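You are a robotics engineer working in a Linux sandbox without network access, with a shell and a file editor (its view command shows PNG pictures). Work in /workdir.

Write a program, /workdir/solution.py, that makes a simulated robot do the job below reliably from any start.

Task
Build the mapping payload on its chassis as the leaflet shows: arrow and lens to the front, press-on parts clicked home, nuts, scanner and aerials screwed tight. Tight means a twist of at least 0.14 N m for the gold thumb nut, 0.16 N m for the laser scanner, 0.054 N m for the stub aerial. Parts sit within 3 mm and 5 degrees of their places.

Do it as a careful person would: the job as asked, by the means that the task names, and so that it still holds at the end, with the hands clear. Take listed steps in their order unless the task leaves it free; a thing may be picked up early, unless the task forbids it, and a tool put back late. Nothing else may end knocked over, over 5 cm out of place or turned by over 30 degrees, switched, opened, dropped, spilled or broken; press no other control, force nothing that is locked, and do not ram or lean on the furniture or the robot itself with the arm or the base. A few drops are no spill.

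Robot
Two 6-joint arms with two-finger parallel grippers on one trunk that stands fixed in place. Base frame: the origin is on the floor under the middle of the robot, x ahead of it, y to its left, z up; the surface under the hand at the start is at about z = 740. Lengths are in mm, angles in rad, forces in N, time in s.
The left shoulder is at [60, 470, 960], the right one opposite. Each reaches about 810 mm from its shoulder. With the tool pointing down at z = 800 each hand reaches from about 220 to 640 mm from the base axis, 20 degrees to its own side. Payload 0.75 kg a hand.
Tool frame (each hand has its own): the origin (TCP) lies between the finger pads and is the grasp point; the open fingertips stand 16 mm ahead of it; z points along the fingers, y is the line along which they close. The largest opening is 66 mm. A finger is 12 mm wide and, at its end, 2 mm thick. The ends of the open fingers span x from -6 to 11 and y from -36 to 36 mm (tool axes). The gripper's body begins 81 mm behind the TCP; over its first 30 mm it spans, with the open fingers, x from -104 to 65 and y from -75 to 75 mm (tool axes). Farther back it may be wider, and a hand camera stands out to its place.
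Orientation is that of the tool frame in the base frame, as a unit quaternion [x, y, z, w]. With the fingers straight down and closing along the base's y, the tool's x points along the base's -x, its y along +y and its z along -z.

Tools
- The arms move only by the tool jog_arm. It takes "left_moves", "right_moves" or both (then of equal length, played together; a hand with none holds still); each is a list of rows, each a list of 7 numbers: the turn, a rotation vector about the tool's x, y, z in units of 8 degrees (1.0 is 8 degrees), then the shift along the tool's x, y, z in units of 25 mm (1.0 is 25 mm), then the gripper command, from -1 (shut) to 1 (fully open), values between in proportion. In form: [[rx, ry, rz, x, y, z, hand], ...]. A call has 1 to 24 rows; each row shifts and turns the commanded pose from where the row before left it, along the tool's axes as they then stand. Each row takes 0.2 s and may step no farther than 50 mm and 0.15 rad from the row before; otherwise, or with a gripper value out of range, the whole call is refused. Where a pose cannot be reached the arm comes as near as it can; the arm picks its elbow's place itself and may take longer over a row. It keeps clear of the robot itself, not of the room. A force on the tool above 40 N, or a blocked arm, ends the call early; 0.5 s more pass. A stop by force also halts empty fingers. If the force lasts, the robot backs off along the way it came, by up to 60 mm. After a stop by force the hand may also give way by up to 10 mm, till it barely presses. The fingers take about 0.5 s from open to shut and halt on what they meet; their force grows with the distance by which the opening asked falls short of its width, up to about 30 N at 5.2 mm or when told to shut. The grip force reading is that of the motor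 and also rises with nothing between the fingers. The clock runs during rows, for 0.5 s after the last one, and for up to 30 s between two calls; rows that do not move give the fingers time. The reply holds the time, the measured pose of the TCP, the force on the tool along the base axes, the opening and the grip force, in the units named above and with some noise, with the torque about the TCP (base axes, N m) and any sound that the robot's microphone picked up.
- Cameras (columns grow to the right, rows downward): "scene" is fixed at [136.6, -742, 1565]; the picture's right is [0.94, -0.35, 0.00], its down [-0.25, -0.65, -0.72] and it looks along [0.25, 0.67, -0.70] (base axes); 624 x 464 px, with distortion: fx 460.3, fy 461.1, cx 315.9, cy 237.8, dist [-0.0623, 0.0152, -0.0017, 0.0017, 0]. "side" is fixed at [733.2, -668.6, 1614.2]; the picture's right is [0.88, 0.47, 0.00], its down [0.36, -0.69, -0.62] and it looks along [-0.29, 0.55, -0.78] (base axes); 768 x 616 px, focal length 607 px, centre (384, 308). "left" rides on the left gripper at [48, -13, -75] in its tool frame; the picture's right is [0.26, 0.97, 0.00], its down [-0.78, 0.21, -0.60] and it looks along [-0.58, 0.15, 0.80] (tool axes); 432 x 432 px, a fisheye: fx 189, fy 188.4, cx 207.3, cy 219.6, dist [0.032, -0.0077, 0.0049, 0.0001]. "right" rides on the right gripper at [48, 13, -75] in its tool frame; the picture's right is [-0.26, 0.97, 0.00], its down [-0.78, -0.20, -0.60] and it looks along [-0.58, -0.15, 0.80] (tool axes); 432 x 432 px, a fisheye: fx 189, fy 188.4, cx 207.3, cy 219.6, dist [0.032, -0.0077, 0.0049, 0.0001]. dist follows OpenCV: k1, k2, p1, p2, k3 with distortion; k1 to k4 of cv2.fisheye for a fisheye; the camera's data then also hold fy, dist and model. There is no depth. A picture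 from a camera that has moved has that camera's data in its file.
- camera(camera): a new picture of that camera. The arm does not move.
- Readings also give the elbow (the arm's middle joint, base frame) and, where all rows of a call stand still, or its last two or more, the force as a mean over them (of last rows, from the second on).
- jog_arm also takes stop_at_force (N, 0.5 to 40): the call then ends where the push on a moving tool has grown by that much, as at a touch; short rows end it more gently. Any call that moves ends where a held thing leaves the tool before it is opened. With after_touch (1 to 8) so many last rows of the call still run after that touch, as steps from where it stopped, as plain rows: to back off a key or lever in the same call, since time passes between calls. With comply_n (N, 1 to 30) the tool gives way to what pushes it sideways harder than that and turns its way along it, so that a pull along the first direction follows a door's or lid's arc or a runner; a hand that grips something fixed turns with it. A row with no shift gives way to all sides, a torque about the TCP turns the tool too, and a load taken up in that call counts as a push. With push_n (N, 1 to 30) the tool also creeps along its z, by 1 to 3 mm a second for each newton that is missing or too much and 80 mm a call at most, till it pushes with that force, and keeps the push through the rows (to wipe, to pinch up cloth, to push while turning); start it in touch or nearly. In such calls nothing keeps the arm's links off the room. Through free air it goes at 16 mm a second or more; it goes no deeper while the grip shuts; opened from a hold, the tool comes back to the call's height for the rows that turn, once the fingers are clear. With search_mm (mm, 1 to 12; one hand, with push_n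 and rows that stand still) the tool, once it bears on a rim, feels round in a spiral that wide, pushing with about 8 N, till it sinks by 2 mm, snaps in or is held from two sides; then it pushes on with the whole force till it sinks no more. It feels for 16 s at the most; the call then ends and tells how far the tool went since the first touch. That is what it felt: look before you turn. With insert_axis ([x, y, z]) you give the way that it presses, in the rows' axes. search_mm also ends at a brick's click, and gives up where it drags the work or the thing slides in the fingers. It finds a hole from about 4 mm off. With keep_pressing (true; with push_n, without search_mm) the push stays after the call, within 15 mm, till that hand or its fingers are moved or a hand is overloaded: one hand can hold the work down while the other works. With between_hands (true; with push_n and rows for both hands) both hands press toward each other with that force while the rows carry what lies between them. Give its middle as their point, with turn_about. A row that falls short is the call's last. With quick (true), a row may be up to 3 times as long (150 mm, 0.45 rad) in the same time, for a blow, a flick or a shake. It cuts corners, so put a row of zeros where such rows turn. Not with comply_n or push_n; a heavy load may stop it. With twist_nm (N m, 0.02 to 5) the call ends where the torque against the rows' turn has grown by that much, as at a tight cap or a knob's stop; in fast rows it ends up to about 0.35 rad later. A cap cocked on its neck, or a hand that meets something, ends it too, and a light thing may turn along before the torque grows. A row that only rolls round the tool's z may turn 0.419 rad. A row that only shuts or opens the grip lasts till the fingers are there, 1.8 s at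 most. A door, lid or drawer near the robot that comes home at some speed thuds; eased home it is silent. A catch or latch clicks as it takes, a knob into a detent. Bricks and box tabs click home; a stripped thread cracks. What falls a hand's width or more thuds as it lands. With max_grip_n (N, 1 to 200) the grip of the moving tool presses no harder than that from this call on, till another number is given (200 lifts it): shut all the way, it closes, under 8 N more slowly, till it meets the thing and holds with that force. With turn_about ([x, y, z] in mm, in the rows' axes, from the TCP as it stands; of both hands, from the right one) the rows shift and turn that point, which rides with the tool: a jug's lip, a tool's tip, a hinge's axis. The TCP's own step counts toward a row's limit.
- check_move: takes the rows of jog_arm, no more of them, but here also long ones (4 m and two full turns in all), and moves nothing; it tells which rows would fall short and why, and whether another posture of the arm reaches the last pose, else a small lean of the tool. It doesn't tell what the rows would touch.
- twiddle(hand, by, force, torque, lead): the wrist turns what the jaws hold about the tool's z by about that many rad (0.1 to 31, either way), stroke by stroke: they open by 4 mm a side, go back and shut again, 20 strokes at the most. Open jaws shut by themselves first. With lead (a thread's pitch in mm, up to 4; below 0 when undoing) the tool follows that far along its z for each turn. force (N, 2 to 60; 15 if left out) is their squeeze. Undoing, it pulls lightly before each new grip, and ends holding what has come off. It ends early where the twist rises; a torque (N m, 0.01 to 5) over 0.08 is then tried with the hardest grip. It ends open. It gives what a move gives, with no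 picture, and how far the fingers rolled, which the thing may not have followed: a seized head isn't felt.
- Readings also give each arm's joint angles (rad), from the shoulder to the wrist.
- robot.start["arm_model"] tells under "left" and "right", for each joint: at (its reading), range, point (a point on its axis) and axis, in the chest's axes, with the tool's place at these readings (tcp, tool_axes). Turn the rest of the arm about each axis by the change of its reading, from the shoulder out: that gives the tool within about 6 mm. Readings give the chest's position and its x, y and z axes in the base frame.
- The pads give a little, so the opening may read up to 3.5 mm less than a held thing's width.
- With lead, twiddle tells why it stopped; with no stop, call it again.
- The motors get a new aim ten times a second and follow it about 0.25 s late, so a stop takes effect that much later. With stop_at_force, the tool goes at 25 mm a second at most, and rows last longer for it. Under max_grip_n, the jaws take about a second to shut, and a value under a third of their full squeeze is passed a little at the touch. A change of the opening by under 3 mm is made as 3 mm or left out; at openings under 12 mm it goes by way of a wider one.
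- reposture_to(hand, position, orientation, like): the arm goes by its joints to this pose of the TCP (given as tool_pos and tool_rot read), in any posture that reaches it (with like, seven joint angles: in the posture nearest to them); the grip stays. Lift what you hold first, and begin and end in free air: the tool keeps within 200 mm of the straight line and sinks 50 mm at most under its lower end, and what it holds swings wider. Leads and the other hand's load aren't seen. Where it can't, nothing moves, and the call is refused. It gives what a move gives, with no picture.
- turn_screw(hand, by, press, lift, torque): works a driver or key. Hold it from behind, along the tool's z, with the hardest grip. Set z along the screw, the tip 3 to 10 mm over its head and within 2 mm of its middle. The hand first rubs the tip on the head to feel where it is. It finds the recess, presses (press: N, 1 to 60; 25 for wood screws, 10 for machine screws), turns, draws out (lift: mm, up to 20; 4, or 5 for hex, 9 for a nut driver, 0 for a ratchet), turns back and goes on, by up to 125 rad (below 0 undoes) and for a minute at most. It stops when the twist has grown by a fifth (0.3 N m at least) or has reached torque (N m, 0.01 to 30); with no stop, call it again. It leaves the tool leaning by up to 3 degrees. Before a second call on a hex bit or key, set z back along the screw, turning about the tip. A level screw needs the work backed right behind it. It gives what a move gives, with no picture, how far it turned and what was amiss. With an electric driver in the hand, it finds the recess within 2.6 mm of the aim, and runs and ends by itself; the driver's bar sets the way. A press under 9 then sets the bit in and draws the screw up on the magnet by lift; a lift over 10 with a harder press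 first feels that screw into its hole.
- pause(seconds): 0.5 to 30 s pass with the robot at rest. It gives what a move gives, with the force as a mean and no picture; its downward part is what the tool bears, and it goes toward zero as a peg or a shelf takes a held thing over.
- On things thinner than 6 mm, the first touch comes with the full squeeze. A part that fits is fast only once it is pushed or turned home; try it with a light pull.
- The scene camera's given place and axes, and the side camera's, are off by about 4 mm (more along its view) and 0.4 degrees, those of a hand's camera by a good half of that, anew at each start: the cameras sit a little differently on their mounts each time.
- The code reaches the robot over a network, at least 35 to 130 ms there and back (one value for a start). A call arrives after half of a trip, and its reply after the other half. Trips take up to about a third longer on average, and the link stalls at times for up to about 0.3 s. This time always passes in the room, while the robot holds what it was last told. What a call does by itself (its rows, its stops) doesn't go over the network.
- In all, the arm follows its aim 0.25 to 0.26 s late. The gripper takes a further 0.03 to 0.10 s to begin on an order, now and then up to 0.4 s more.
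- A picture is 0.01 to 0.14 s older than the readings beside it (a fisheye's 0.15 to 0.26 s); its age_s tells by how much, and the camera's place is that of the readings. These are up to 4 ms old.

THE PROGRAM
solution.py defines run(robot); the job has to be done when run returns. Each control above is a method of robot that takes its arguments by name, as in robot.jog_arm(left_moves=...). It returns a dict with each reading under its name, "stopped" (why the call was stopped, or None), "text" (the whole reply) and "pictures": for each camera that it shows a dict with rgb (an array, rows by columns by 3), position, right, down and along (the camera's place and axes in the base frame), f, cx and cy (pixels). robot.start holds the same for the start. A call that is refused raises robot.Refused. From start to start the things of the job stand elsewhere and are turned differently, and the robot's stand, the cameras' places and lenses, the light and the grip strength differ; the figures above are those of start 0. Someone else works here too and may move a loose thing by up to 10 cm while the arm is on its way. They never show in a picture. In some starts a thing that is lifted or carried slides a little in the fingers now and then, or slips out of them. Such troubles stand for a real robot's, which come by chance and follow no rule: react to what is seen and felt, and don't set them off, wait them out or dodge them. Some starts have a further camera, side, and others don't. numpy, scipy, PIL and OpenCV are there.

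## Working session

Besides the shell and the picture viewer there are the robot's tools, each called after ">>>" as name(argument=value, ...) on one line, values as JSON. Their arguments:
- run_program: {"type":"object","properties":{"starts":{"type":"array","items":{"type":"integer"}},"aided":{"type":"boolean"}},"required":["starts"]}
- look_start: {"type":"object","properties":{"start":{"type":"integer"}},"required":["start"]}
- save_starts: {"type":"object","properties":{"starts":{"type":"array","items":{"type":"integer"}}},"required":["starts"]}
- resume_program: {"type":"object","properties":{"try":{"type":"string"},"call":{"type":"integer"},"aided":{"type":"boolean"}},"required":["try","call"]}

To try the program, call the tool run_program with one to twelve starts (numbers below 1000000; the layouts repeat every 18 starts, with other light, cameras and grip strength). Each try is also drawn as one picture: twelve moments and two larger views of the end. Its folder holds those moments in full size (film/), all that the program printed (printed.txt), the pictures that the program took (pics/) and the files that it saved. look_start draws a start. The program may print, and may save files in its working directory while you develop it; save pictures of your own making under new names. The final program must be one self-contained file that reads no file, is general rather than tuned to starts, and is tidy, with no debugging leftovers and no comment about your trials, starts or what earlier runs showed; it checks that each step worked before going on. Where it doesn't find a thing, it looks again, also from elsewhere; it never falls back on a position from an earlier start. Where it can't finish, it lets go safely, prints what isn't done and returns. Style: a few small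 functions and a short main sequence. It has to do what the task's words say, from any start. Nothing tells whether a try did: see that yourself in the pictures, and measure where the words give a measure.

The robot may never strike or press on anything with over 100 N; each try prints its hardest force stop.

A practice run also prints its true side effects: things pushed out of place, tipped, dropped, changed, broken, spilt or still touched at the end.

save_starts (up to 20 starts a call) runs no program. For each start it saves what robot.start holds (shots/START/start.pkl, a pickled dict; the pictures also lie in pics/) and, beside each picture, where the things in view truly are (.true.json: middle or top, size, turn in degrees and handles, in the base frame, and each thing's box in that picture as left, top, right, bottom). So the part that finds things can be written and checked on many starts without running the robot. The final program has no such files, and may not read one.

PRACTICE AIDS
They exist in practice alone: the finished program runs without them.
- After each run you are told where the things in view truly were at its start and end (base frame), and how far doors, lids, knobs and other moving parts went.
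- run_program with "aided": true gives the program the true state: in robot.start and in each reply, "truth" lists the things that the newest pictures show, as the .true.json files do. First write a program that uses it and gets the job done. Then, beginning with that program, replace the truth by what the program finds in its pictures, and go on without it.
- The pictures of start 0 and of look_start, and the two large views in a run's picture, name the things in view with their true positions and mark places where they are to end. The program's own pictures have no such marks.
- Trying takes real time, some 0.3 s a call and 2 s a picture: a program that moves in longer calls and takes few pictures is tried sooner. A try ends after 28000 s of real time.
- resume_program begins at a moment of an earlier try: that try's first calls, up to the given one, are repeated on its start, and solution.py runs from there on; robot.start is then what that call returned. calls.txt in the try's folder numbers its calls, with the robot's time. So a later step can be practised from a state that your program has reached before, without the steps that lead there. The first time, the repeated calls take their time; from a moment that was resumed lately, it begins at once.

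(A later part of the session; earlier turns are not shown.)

```bash
cd /workdir && ls && wc -l src/*.py
```

```text
a1.py
a2.py
a3.py
an0.py
base0.py
build.py
dev.py
dims
dims_mount_left.npy
dims_mount_right.npy
e1.py
e2.py
e3.py
e4.py
e5.py
e6.py
e7.py
e8.py
fitall.py
g1.py
g2.py
g3.py
g4.py
g5.py
g6.py
g7.py
geo.py
handm.py
harness.py
k1.pkl
k1.py
k2.py
leaf.py
leaf2.py
lg.py
pics
plot.py
pm.py
q.py
runs
shots
show.py
show1.py
solution.py
src
start0
sv.py
t1.py
t10.py
t2.py
t3.py
t4.py
t5.py
t6.py
t7.py
t8.py
t9.py
v
  203 src/a_geometry.py
  154 src/b_parts.py
  177 src/c_camera.py
  145 src/d_arm.py
  257 src/e_world.py
  163 src/f_find.py
  260 src/g_plan.py
  129 src/h_skills.py
  182 src/i_handle.py
   18 src/j_screw.py
 1688 total
```

```bash
cd /workdir && cat src/a_geometry.py src/b_parts.py src/c_camera.py
```

```text
import collections
import contextlib
import functools
import itertools

import cv2
import numpy as np
from scipy.spatial import ConvexHull, cKDTree
from scipy.spatial.transform import Rotation

cv2.setNumThreads(1)

# ----------------------------------------------------------------------------
# Rigid motions: poses are 4 x 4 matrices in mm, small motions are (shift, turn)
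# ----------------------------------------------------------------------------

UP = np.array([0.0, 0.0, 1.0])
TABLE_Z = 740.0


def shift(x=0.0, y=0.0, z=0.0):
    pose = np.eye(4)
    pose[:3, 3] = x, y, z
    return pose


def turn(axis, degrees):
    i, j = {"x": (1, 2), "y": (2, 0), "z": (0, 1)}[axis]
    pose = np.eye(4)
    pose[i, i] = pose[j, j] = np.cos(np.radians(degrees))
    pose[j, i] = np.sin(np.radians(degrees))
    pose[i, j] = -pose[j, i]
    return pose


def inverse(pose):
    out = np.eye(4)
    out[:3, :3] = pose[:3, :3].T
    out[:3, 3] = -pose[:3, 3] @ pose[:3, :3]
    return out


def carry(pose, points):
    return np.asarray(points) @ pose[:3, :3].T + pose[:3, 3]


def motion(step):
    pose = shift(*step[:3])
    pose[:3, :3] = cv2.Rodrigues(np.array(step[3:], float))[0]
    return pose


def nudged(pose, step):
    """The pose shifted, and turned about its own origin, along the base axes."""
    out = motion(step)
    out[:3, :3] = out[:3, :3] @ pose[:3, :3]
    out[:3, 3] += pose[:3, 3]
    return out


def difference(start, end):
    """The step that nudges start into end."""
    spin = Rotation.from_matrix(end[:3, :3] @ start[:3, :3].T).as_rotvec()
    return np.r_[end[:3, 3] - start[:3, 3], spin]


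def norm(vectors):
    return np.linalg.norm(vectors, axis=-1)


def unit(vectors):
    return vectors / (norm(vectors)[..., None] + 1e-12)


def heading(vector):
    return np.degrees(np.arctan2(vector[1], vector[0]))


def wrapped(degrees, period=360.0):
    return (degrees + period / 2) % period - period / 2


# ----------------------------------------------------------------------------
# Shapes: every thing is a union of convex solids
# ----------------------------------------------------------------------------

class Solid:
    """The convex hull of some points, with a paint (red, green, blue, gloss)."""

    def __init__(self, points, paint):
        self.points, self.paint = np.array(points, float), np.array(paint, float)
        hull = ConvexHull(self.points)
        _, first, face = np.unique(hull.equations.round(4) + 0.0, axis=0, return_index=True, return_inverse=True)
        self.planes = hull.equations[first]
        i, k = np.nonzero(face[:, None] < face[hull.neighbors])
        self.edges = np.stack([hull.simplices[i, (k + 1) % 3], hull.simplices[i, (k + 2) % 3]], 1)
        self.sides = hull.equations[np.stack([i, hull.neighbors[i, k]], 1), :3]
        self.centre = (self.points.min(0) + self.points.max(0)) / 2
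        self.radius = norm(self.points - self.centre).max()

    def at(self, pose):
        return Solid(carry(pose, self.points), self.paint)


def span(size):
    return size if isinstance(size, tuple) else (-size / 2, size / 2)


def box(x, y, z, paint):
    """Each measure is a (from, to) pair, or a length about zero."""
    return Solid(list(itertools.product(span(x), span(y), span(z))), paint)


def ring(radius, count, x=0.0, y=0.0):
    angles = np.arange(count) * 2 * np.pi / count
    return np.c_[x + radius * np.cos(angles), y + radius * np.sin(angles)]


def lathe(profile, paint, x=0.0, y=0.0, count=20):
    """A solid of revolution about z from (radius, height) pairs."""
    return Solid([(*p, z) for radius, z in profile for p in ring(radius, count, x, y)], paint)


def rod(diameter, z, paint, x=0.0, y=0.0, count=16):
    return lathe([(diameter / 2, z[0]), (diameter / 2, z[1])], paint, x, y, count)


def ball(diameter, z, paint):
    angles = np.radians(np.arange(-80, 81, 20))
    return lathe([(0.503 * diameter * np.cos(a), z + 0.503 * diameter * np.sin(a)) for a in angles], paint)


def mark(outline, z, paint):
    """A flat convex figure printed on a level face."""
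    return Solid([(*p, z + 0.05) for p in outline] + [(*np.mean(outline, 0), z - 0.5)], paint)


def oblong(x, y):
    return list(itertools.product(span(x), span(y)))


class Shape:
    def __init__(self, *groups):
        self.solids = [s for group in groups for s in (group if isinstance(group, list) else [group])]
        self.points = np.vstack([s.points for s in self.solids])
        starts = np.cumsum([0] + [len(s.points) for s in self.solids])
        self.edges = np.vstack([s.edges + start for s, start in zip(self.solids, starts)])
        self.sides = np.vstack([s.sides for s in self.solids])
        self.owner = np.concatenate([[i] * len(s.edges) for i, s in enumerate(self.solids)])
        self.sharp = (self.sides[:, 0] * self.sides[:, 1]).sum(1) < 0.77
        self.centres = np.array([s.centre for s in self.solids])
        self.radii = np.array([s.radius for s in self.solids])
        self.paints = np.array([s.paint for s in self.solids])
        self.low, self.high = self.points.min(0), self.points.max(0)
        self.centre = (self.low + self.high) / 2
        self.radius = norm(self.points - self.centre).max()

    def distance(self, points):
        """About how far each point lies outside the shape; below zero inside."""
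        found = np.full(len(points), 50.0)
        near = norm(points[:, None] - self.centres) < self.radii + 15
        for i in np.flatnonzero(near.any(0)):
            planes = self.solids[i].planes
            found[near[:, i]] = np.minimum(found[near[:, i]], (points[near[:, i]] @ planes[:, :3].T + planes[:, 3]).max(1))
        return found

    def skin(self):
        """Points a few mm apart along the edges."""
        a, b = self.points[self.edges[:, 0]], self.points[self.edges[:, 1]]
        points = np.vstack([np.linspace(p, q, int(norm(p - q) / 3) + 2) for p, q in zip(a, b)])
        outermost = np.argsort(-norm(points - self.centre))
        return points[outermost[np.unique((points[outermost] / 2.5).round(), axis=0, return_index=True)[1]]]

    def cast(self, eye, rays):
        """For each ray from eye: the distance to the first face, its solid and its normal."""
        depth, solid, normal = np.full(len(rays), np.inf), np.full(len(rays), -1), np.zeros((len(rays), 3))
        offsets = self.centres - eye
        reach = (offsets ** 2).sum(1) - self.radii ** 2
        passes = rays @ offsets.T > np.where(reach > 0, np.sqrt(np.abs(reach)), -np.inf)
        for i in np.flatnonzero(passes.any(0)):
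            chosen, planes = np.flatnonzero(passes[:, i]), self.solids[i].planes
            rate = rays[chosen] @ planes[:, :3].T + 1e-12
            cross = -(planes[:, :3] @ eye + planes[:, 3]) / rate
            entries = np.where(rate < 0, cross, -np.inf)
            face, entry = entries.argmax(1), entries.max(1)
            hit = (entry > 0) & (entry < np.where(rate > 0, cross, np.inf).min(1)) & (entry < depth[chosen])
            chosen = chosen[hit]
            depth[chosen], solid[chosen], normal[chosen] = entry[hit], i, planes[face[hit], :3]
        return depth, solid, normal

    def outline(self, eye, spacing):
        """Points on the creases and rims that face eye, spacing rad apart: their edges and places on them."""
        a, b = self.points[self.edges[:, 0]], self.points[self.edges[:, 1]]
        facing = np.einsum("ijk,ik->ij", self.sides, eye - a) > 0
        shown = np.flatnonzero((facing[:, 0] != facing[:, 1]) | (facing[:, 0] & self.sharp))
        lengths = norm(unit(a[shown] - eye) - unit(b[shown] - eye)) / spacing
        ends = np.cumsum(lengths)
        ticks = np.arange(0.5, ends[-1])
        index = np.searchsorted(ends, ticks)
        return shown[index], (ends[index] - ticks) / lengths[index]


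# ----------------------------------------------------------------------------
# The things of the job. A part's frame lies in the middle of its underside and
# is square to the chassis once the part is built in; the front is -x.
# ----------------------------------------------------------------------------

TABLE, ANYTHING = (150, 185, 160, 0.2), (120, 120, 120, 1.0)
GREY, STEEL, BLACK, HOLE = (112, 115, 110, 0.35), (150, 152, 150, 0.6), (42, 45, 42, 0.4), (25, 25, 22, 0.5)
WHITE, GOLD, YELLOW, BEIGE = (215, 222, 210, 0.2), (150, 130, 55, 0.45), (190, 165, 80, 0.3), (200, 200, 165, 0.25)
RED, WINE, ORANGE, WOOD = (165, 50, 46, 0.3), (105, 24, 22, 0.5), (205, 120, 75, 0.25), (125, 108, 68, 0.25)
PEARL, PRINT = (188, 192, 182, 0.25), (205, 208, 196, 0.7)
BLUE, NAVY, LAMINATE, SLATE = (52, 88, 165, 0.25), (55, 68, 80, 0.3), (48, 72, 55, 0.4), (80, 84, 81, 0.35)

PLATE_Z = 26.0
DAMPER_PINS = [(x, y) for y in (96, -96) for x in (19, -19)]
POSTS = [(-56, 112, 34), (-56, -112, 62)]
AERIAL_STUDS = [(58, 62), (58, -62)]
DECK_STUDS = (56, -56)


def pocket(x, y, size, lengths, z, wall, paint):
    """Four walls round an opening of the given size."""
    sides = [box((size[0] / 2, size[0] / 2 + wall), lengths[1], z, paint).at(turn("z", a)) for a in (0, 180)]
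    ends = [box(lengths[0], (size[1] / 2, size[1] / 2 + wall), z, paint).at(turn("z", a)) for a in (0, 180)]
    return [solid.at(shift(x, y)) for solid in sides + ends]


def chassis_shape():
    fittings = (
        [rod(4.4, (0, 5.8), STEEL, x, y, 10) for x, y in DAMPER_PINS]
        + [rod(d, z, GOLD, x, y, 12) for x, y in AERIAL_STUDS for d, z in ((11.7, (0, 3.7)), (6, (3.7, 11)))]
        + [rod(7.5, (0, height), BLACK, x, y, 12) for x, y, height in POSTS]
        + [rod(3, (height, height + 4.5), STEEL, x, y, 8) for x, y, height in POSTS]
        + pocket(-54, 0, (12.8, 34.8), (12.8, 34.8), (0, 11.7), 3.1, RED)
        + [box((-68, 69), 243.4, (-3.5, 0), GREY)])
    return Shape([solid.at(shift(z=PLATE_Z)) for solid in fittings], box((-80, 79), 269.4, (0, 8), STEEL))


def deck_shape():
    return Shape(
        box(58, 212, (0, 3), STEEL), [rod(4.6, (3, 61.6), STEEL, 0, y, 10) for y in DECK_STUDS],
        pocket(0, 0, (46, 71.2), (31.8, 21), (3, 7.6), 2.8, BLACK), mark(oblong((14, 19), 50), 3, YELLOW),
        pocket(0, 79, (23, 20.8), (17.9, 16.5), (3, 7.5), 2.5, ORANGE),
        pocket(0, -78, (25, 23), (19.8, 17.9), (3, 7.5), 2.5, WHITE),
        [mark(ring(3.9, 12, x, y), 3, ANYTHING) for x, y in DAMPER_PINS])


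def board_shape():
    return Shape(
        box(45, 70, (0, 6.4), LAMINATE), box(23.8, 23.8, (6.4, 9.3), WHITE),
        [box(28, (y - 5, y + 5), (6.4, 9.3), BLACK) for y in (26, -26)], [rod(3.1, (9.3, 16), STEEL, 0, y, 8) for y in (26, -26)],
        [mark(oblong((x - 2, x + 2), (y - 3, y + 3)), 7.7, BEIGE) for x in (18, -18) for y in (-30, -10, 10, 30)])


def sink_shape():
    tabs = [box((20.4, 22.8), (y - 3, y + 3), (2.4, 17.3), WINE).at(turn("z", a)) for y in (15, -15) for a in (0, 90, 180, 270)]
    return Shape(box(45.6, 62, (0, 2.4), WINE), box(39.3, 39.5, (2.4, 13.3), WINE), tabs,
                 [mark(ring(2.2, 10, 0, y), 2.4, ANYTHING) for y in (26, -26)])


def camera_shape():
    forward = shift(-12, 0, 18) @ turn("y", -90)
    return Shape(box(23.6, 21, (0, 29.6), WHITE), [rod(d, z, BLACK).at(forward) for d, z in ((17, (0, 9)), (18.3, (9, 16.1)))])


def sensor_shape():
    arrow = [mark([(-8.4, 0), (0.2, 6), (0.2, -6)], 19.5, WHITE), mark(oblong((0.2, 7.4), 4.4), 19.5, WHITE)]
    return Shape(box(21.5, 19.6, (0, 19.5), ORANGE), arrow)


def bridge_shape():
    return Shape(box(47.8, 132, (42.2, 45.5), NAVY), rod(9.4, (45.5, 53), STEEL),
                 [rod(14.3, (0, 42.2), NAVY, 0, y) for y in DECK_STUDS], [mark(ring(2.9, 10, 0, y), 45.5, HOLE) for y in DECK_STUDS])


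def leaflet_shape():
    lean = turn("y", 29)
    shape = Shape(box((0, 3), 420, (2, 312), PRINT).at(lean), box((0, 190), 420, (0, 2), PRINT))
    shape.skin = np.vstack([shape.skin, carry(lean, list(itertools.product([0], range(-210, 211, 14), range(0, 312, 14))))])
    return shape


SHAPES = {
    "leaflet": leaflet_shape(), "rack": Shape(box(32, 195, (0, 8), WOOD)),
    "cradle": Shape(box(42, 130, (0, 4), WOOD), [box(66, (y - 5, y + 5), (0, 12), WOOD) for y in (70, -70)]),
    "chassis": chassis_shape(), "deck": deck_shape(), "board": board_shape(), "heat sink": sink_shape(),
    "camera": camera_shape(), "motion sensor": sensor_shape(), "bridge": bridge_shape(),
    "damper": Shape(rod(13.4, (0, 3.2), BLUE), ball(16, 8, BLUE), rod(13.4, (12.7, 16), BLUE), rod(6.5, (16, 21.2), BLUE, count=12),
                    mark(ring(2.5, 10), 0, HOLE).at(turn("x", 180))),
    "fan": Shape(box(39.6, 39.6, (0, 9.8), BLACK), mark(ring(6.8, 16), 10.3, WHITE)),
    "nut": Shape(rod(20, (3.1, 12.3), GOLD, count=24), rod(11, (0, 3.1), GOLD), mark(ring(2.6, 10), 12.3, HOLE)),
    "scanner": Shape(rod(56, (0, 18.3), STEEL, count=36), rod(51.4, (18.3, 41.4), HOLE, count=36),
                     lathe([(27.4, 41.4), (27.4, 48.1), (24.9, 51)], SLATE, count=36)),
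    "marker": Shape(ball(18, 12, PEARL), rod(9, (0, 4.5), BLACK)),
    "drive": Shape(box(11, 33.6, (0, 43.7), RED), mark(oblong((21.3, 36.7), 27.5), 5.5, WHITE).at(turn("y", -90))),
    "aerial": Shape(rod(13.5, (0, 9.2), GOLD, count=12), lathe([(6.65, 9.2), (6.65, 38.6), (5.2, 41)], BLACK, count=12),
                    lathe([(5.2, 41), (4.15, 75.4), (2.6, 77)], BLACK, count=12)),
}


@functools.lru_cache(None)
def squashed_damper(gap):
    return Shape([solid.at(np.diag([1, min((gap + 1.3) / 16, 1), 1, 1])) for solid in SHAPES["damper"].solids])


# The turn about z after which a part looks the same again; 0 for round ones.
SYMMETRY = {"damper": 0, "nut": 0, "scanner": 0, "marker": 0, "aerial": 0, "fan": 90, "board": 180, "heat sink": 180, "bridge": 180,
            "rack": 180, "cradle": 180}

# Parts that come lying on their side: their pose over a spot of the table.
LYING = {
    "damper": shift(-8, 0, 8) @ turn("y", 90),
    "camera": shift(0, -15, 11) @ turn("x", -90),
    "drive": shift(-22, 0, 6) @ turn("y", 90),
}

# The hand, in its tool frame.
TIP, PAD = np.array([4.0, 0.0, 16.0]), np.array([4.0, 0.0, 11.0])
MOUNT = {side: shift(47.65, 12.6 * sign, -74.65) for side, sign in (("left", -1), ("right", 1))}
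MOUNT["left"][:3, :3] = Rotation.from_matrix([[0.2562, -0.7755, -0.577], [0.9666, 0.2055, 0.153], [0, -0.597, 0.8023]]).as_matrix()
MOUNT["right"][:3, :3] = MOUNT["left"][:3, :3] * [[-1, 1, 1], [1, -1, -1], [-1, 1, 1]]


def finger_piece(outline, y):
    """A piece of a finger from its outline in x and z; the finger tapers toward its tip."""
    return Solid([(x, np.sign(y) * (abs(y) + np.interp(z, (-55, -38.2, 16), face)), z) for x, z in outline
                  for face in ((6.7, 5, -0.34), (24.4, 22.4, 0.8))], BLACK)


@functools.lru_cache(None)
def fingers_shape(gap):
    """The fingers as a camera sees them."""
    knuckle = [(21.9 + 6.9 * np.cos(a), -50.3 + 6.9 * np.sin(a)) for a in np.radians(np.arange(-90, 46, 22.5))]
    outlines = [
        [(-0.4, 16), (9.2, 16), (2.2, 1.2), (-11, -38.2), (-20.6, -38.2)],
        [(-11, -38.2), (-20.6, -38.2), (-26.9, -55.2), (-16.7, -55.2)],
        [(-0.4, 16), (9.2, 16), (20.2, -38.2), (10, -38.2), (2.2, 1.2)],
        [(20.2, -38.2), (10, -38.2), (14.2, -46.2)] + knuckle,
        oblong((-17.3, 22.1), (-79.6, -55.2))]
    return Shape([finger_piece(outline, y) for outline in outlines for y in (gap / 2 + 1e-3, -gap / 2 - 1e-3)],
                 box((-25, 17.4), 150, (-98, -76.2), BLACK))


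@functools.lru_cache(None)
def hand_shape(side, gap):
    """All the room that a hand takes up."""
    outlines = [[(-1, 16), (9.5, 16), (20.5, -38.2), (-21, -38.2)], [(20.5, -38.2), (-21, -38.2), (30, -50), (-28, -55), (25, -76), (-20, -76)]]
    camera = [(20, -84), (20, -98), (38, -76), (56, -68), (68, -82), (52, -97)]
    bracket = [(-104, -97), (-112, -124), (-70, -142), (-30, -132), (-30, -110)]
    return Shape([finger_piece(outline, y) for outline in outlines for y in (gap / 2 + 1e-3, -gap / 2 - 1e-3)],
                 box((-24, 24), 152, (-100, -74), BLACK), rod(80, (-225, -128), BLACK, count=8),
                 Solid([(x, MOUNT[side][1, 3] + y, z) for x, z in camera for y in (-12, 12)], BLACK),
                 Solid([(x, y, z) for x, z in bracket for y in (-23, 23)], BLACK))


# ----------------------------------------------------------------------------
# Pictures, and how the edges of known shapes are found in them
# ----------------------------------------------------------------------------

class Picture:
    def __init__(self, data):
        self.pose = shift(*data["position"])
        self.pose[:3, :3] = Rotation.from_matrix(np.c_[data["right"], data["down"], data["along"]]).as_matrix()
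        self.focal = np.array([data["f"], data.get("fy", data["f"])], float)
        self.middle = np.array([data["cx"], data["cy"]], float)
        self.dist = np.array(data.get("dist", [0] * 5), float)
        self.fisheye = data.get("model") == "fisheye"
        self.rgb = self.balanced(np.asarray(data["rgb"], np.float32))
        self.smooth = cv2.GaussianBlur(self.rgb, (0, 0), 0.6)

    def slopes(self):
        """The colour steps of broad edges, to the right and downward."""
        return np.gradient(5.5 * cv2.GaussianBlur(self.rgb, (0, 0), 2), axis=(1, 0))

    @staticmethod
    def balanced(rgb):
        """The picture scaled so that the table has its usual green."""
        coarse = cv2.resize(rgb, None, fx=0.25, fy=0.25, interpolation=cv2.INTER_AREA).reshape(-1, 3)
        coarse = coarse[coarse[:, 1] > 50]
        green = (2 * coarse[:, 1] - coarse[:, 0] - coarse[:, 2]) / coarse[:, 1] if len(coarse) else np.zeros(0)
        if len(green) < 50 or np.percentile(green, 97) < 0.08:
            return rgb
        table = np.median(coarse[green > 0.7 * np.percentile(green, 97)], 0)
        return rgb * (np.array(TABLE[:3]) / table).astype(np.float32)

    def project(self, points):
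        """Pixels of points given in the base frame."""
        x, y, z = np.moveaxis((points - self.pose[:3, 3]) @ self.pose[:3, :3], -1, 0)
        if self.fisheye:
            radius = np.hypot(x, y) + 1e-9
            angle = np.arctan2(radius, z)
            scale = angle * np.polyval([*self.dist[::-1], 1], angle ** 2) / radius
            return np.stack([x * scale, y * scale], -1) * self.focal + self.middle
        z = np.maximum(z, 0.5 * np.hypot(x, y) + 1e-6)
        return self.distorted(x / z, y / z) * self.focal + self.middle

    def distorted(self, x, y):
        k1, k2, p1, p2, k3 = self.dist
        r2 = x * x + y * y
        gain = np.polyval([k3, k2, k1, 1], r2)
        return np.stack([x * gain + 2 * p1 * x * y + p2 * (r2 + 2 * x * x),
                         y * gain + 2 * p2 * x * y + p1 * (r2 + 2 * y * y)], -1)

    def rays(self, pixels):
        """Unit directions of pixels in the base frame."""
        seen = (np.asarray(pixels, float) - self.middle) / self.focal
        if self.fisheye:
            radius = angle = norm(seen) + 1e-9
            for _ in range(6):
                angle = radius / np.polyval([*self.dist[::-1], 1], angle ** 2)
            local = np.concatenate([seen * (np.sin(angle) / radius)[..., None], np.cos(angle)[..., None]], -1)
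        else:
            ideal = seen.copy()
            for _ in range(6):
                ideal += seen - self.distorted(ideal[..., 0], ideal[..., 1])
            local = unit(np.concatenate([ideal, np.ones_like(ideal[..., :1])], -1))
        return local @ self.pose[:3, :3].T

    def shows(self, pixels, margin=3):
        size = np.array(self.rgb.shape[1::-1]) - 1
        inside = ((pixels > margin) & (pixels < size - margin)).all(-1)
        return inside & (norm(pixels - self.middle) < 216 - margin) if self.fisheye else inside

    def colours(self, pixels, image=None):
        """Colours at pixels given as an array of rows by columns by 2."""
        image = self.smooth if image is None else image
        return cv2.remap(image, pixels.astype(np.float32), None, cv2.INTER_LINEAR, borderMode=cv2.BORDER_REPLICATE)


def cast(scene, eye, rays):
    """What rays meet among (shape, pose) pairs: distance, index in scene (-1: table), solid, normal, paint."""
    depth, thing, solid = np.full(len(rays), np.inf), np.full(len(rays), -1), np.full(len(rays), -1)
    normal, paint = np.tile(UP, (len(rays), 1)), np.tile(np.array(TABLE, float), (len(rays), 1))
    spot = eye + rays * ((TABLE_Z - eye[2]) / np.minimum(rays[:, 2:], -1e-3))
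    paint[(spot[:, 0] > 900) | (spot[:, 0] < 170) | (np.abs(spot[:, 1]) > 640)] = ANYTHING
    for i, (shape, pose) in enumerate(scene):
        offset = carry(pose, shape.centre) - eye
        reach = offset @ offset - shape.radius ** 2
        chosen = np.flatnonzero(rays @ offset > (np.sqrt(reach) if reach > 0 else -np.inf))
        if len(chosen):
            found, index, face = shape.cast(carry(inverse(pose), eye), rays[chosen] @ pose[:3, :3])
            hit = found < depth[chosen]
            chosen = chosen[hit]
            depth[chosen], thing[chosen], solid[chosen] = found[hit], i, index[hit]
            normal[chosen], paint[chosen] = face[hit] @ pose[:3, :3].T, shape.paints[index[hit]]
    return depth, thing, solid, normal, paint


def lit(paint, normal):
    """The colour that a paint takes on a face under light from above."""
    return paint[..., :3] * (0.68 + 0.32 * normal[..., 2:])


class Edges:
    """The edges that one thing of a scene should show in a picture."""

    def __init__(self, picture, scene, index, most=350):
        shape, pose = scene[index]
        self.picture, eye, pixel = picture, picture.pose[:3, 3], 1 / picture.focal[0]
        edge, along = shape.outline(carry(inverse(pose), eye), 1.5 * pixel)
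        a, b = shape.points[shape.edges[edge, 0]], shape.points[shape.edges[edge, 1]]
        self.edge, self.along, self.points, self.tangents = edge, along, a + (b - a) * along[:, None], unit(b - a)
        self.keep(picture.shows(picture.project(carry(pose, self.points))))
        self.keep(thinned(len(self.points), 3 * most))
        sight = carry(pose, self.points) - eye
        across = unit(np.cross(self.tangents @ pose[:3, :3].T, sight)) * 0.35 * pixel
        rays = unit(np.vstack([unit(sight) + across, unit(sight) - across]))
        depth, thing, solid, normal, paint = (x.reshape(2, -1, *x.shape[1:]) for x in cast(scene, eye, rays))
        slack = 2 + 4 * pixel * norm(sight)
        own = (thing == index) & (solid == shape.owner[self.edge]) & (np.abs(depth - norm(sight)) < slack)
        alike = (paint[0] == paint[1]).all(1) & ((normal[0] * normal[1]).sum(1) > 0.85)
        self.sides = lit(paint, normal).swapaxes(0, 1)
        self.gloss = paint[..., 3].T * np.where(thing >= 0, 1.3 - 0.3 * normal[..., 2], 1).T
        self.keep(own.any(0) & (depth > norm(sight) - slack).all(0) & ~alike)
        self.keep(thinned(len(self.points), most))

    def keep(self, chosen):
        for name, value in vars(self).items():
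            if isinstance(value, np.ndarray):
                setattr(self, name, value[chosen])

    def placed(self, pose):
        """Base points, pixels, normals in the picture, and pixels across the edge for each mm of shift."""
        points, eye = carry(pose, self.points), self.picture.pose[:3, 3]
        tangents = self.tangents @ pose[:3, :3].T
        across = unit(np.cross(tangents, points - eye))
        pixels, ahead, aside = self.picture.project(points + 0.1 * np.stack([0 * across, tangents, across]))
        normals = unit((ahead - pixels)[:, ::-1] * [1, -1])
        gain = ((aside - pixels) * normals).sum(1, keepdims=True) * 10
        return points, pixels, normals * np.sign(gain), across * np.abs(gain)

    def likeness(self, steps):
        """How well colour steps (points by anything by 3) suit the paints on the two sides, from 0 to 1."""
        spread = self.sides * self.gloss[..., None]
        expected = self.sides[:, 0] - self.sides[:, 1]
        floor = 6 + 0.1 * norm(expected) + 60 * (self.gloss.max(1) >= 1)
        metric = np.linalg.inv(spread.swapaxes(1, 2) @ spread + floor[:, None, None] ** 2 * np.eye(3))
        pull = metric @ expected[..., None]
        square, mixed = ((steps @ metric) * steps).sum(-1), (steps @ pull)[..., 0]
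        scale = np.clip(mixed / (square + 1e-9), 0.8, 2.5)
        misfit = scale ** 2 * square - 2 * scale * mixed + (expected * pull[..., 0]).sum(1, keepdims=True)
        power = (steps ** 2).sum(-1)
        return power / (power + 20 ** 2) / (1 + misfit / 5) ** 2

    def search(self, pixels, normals, reach):
        """Up to four edges of the picture near each point: their offsets in pixels and their likeness."""
        offsets = np.arange(-reach - 1, reach + 1.1, 0.5)
        line = pixels[:, None] + offsets[:, None] * normals[:, None]
        aside = 0.8 * normals[:, None, ::-1] * [1, -1]
        profile = sum(self.picture.colours(line + k * aside) for k in (-1, 0, 1)) / 3
        steps = 3 * (profile[:, 2:] - profile[:, :-2])
        size = norm(steps)
        before, here, after = size[:, :-2], size[:, 1:-1], size[:, 2:]
        weight = self.likeness(steps[:, 1:-1]) * ((here > before) & (here >= after))
        place = offsets[2:-2] + 0.25 * (after - before) / np.maximum(2 * here - before - after, 1e-3)
        best = np.argsort(-weight / (1 + (offsets[2:-2] / reach) ** 2), 1)[:, :4]
        weight = np.take_along_axis(weight, best, 1)
        return np.where(weight > 0, np.take_along_axis(place, best, 1), 0), weight


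def thinned(count, most):
    return np.linspace(0, count - 1, min(count, most)).astype(int)


def matched(places, weights, expected, width):
    """The likeliest offset of each edge point and the trust in it, given a spread of width pixels."""
    odds = weights * np.exp(-0.5 * ((places - expected[:, None]) / width) ** 2)
    total = odds.sum(1)
    return (odds * places).sum(1) / (total + 1e-12), total / (total + 0.25)
```

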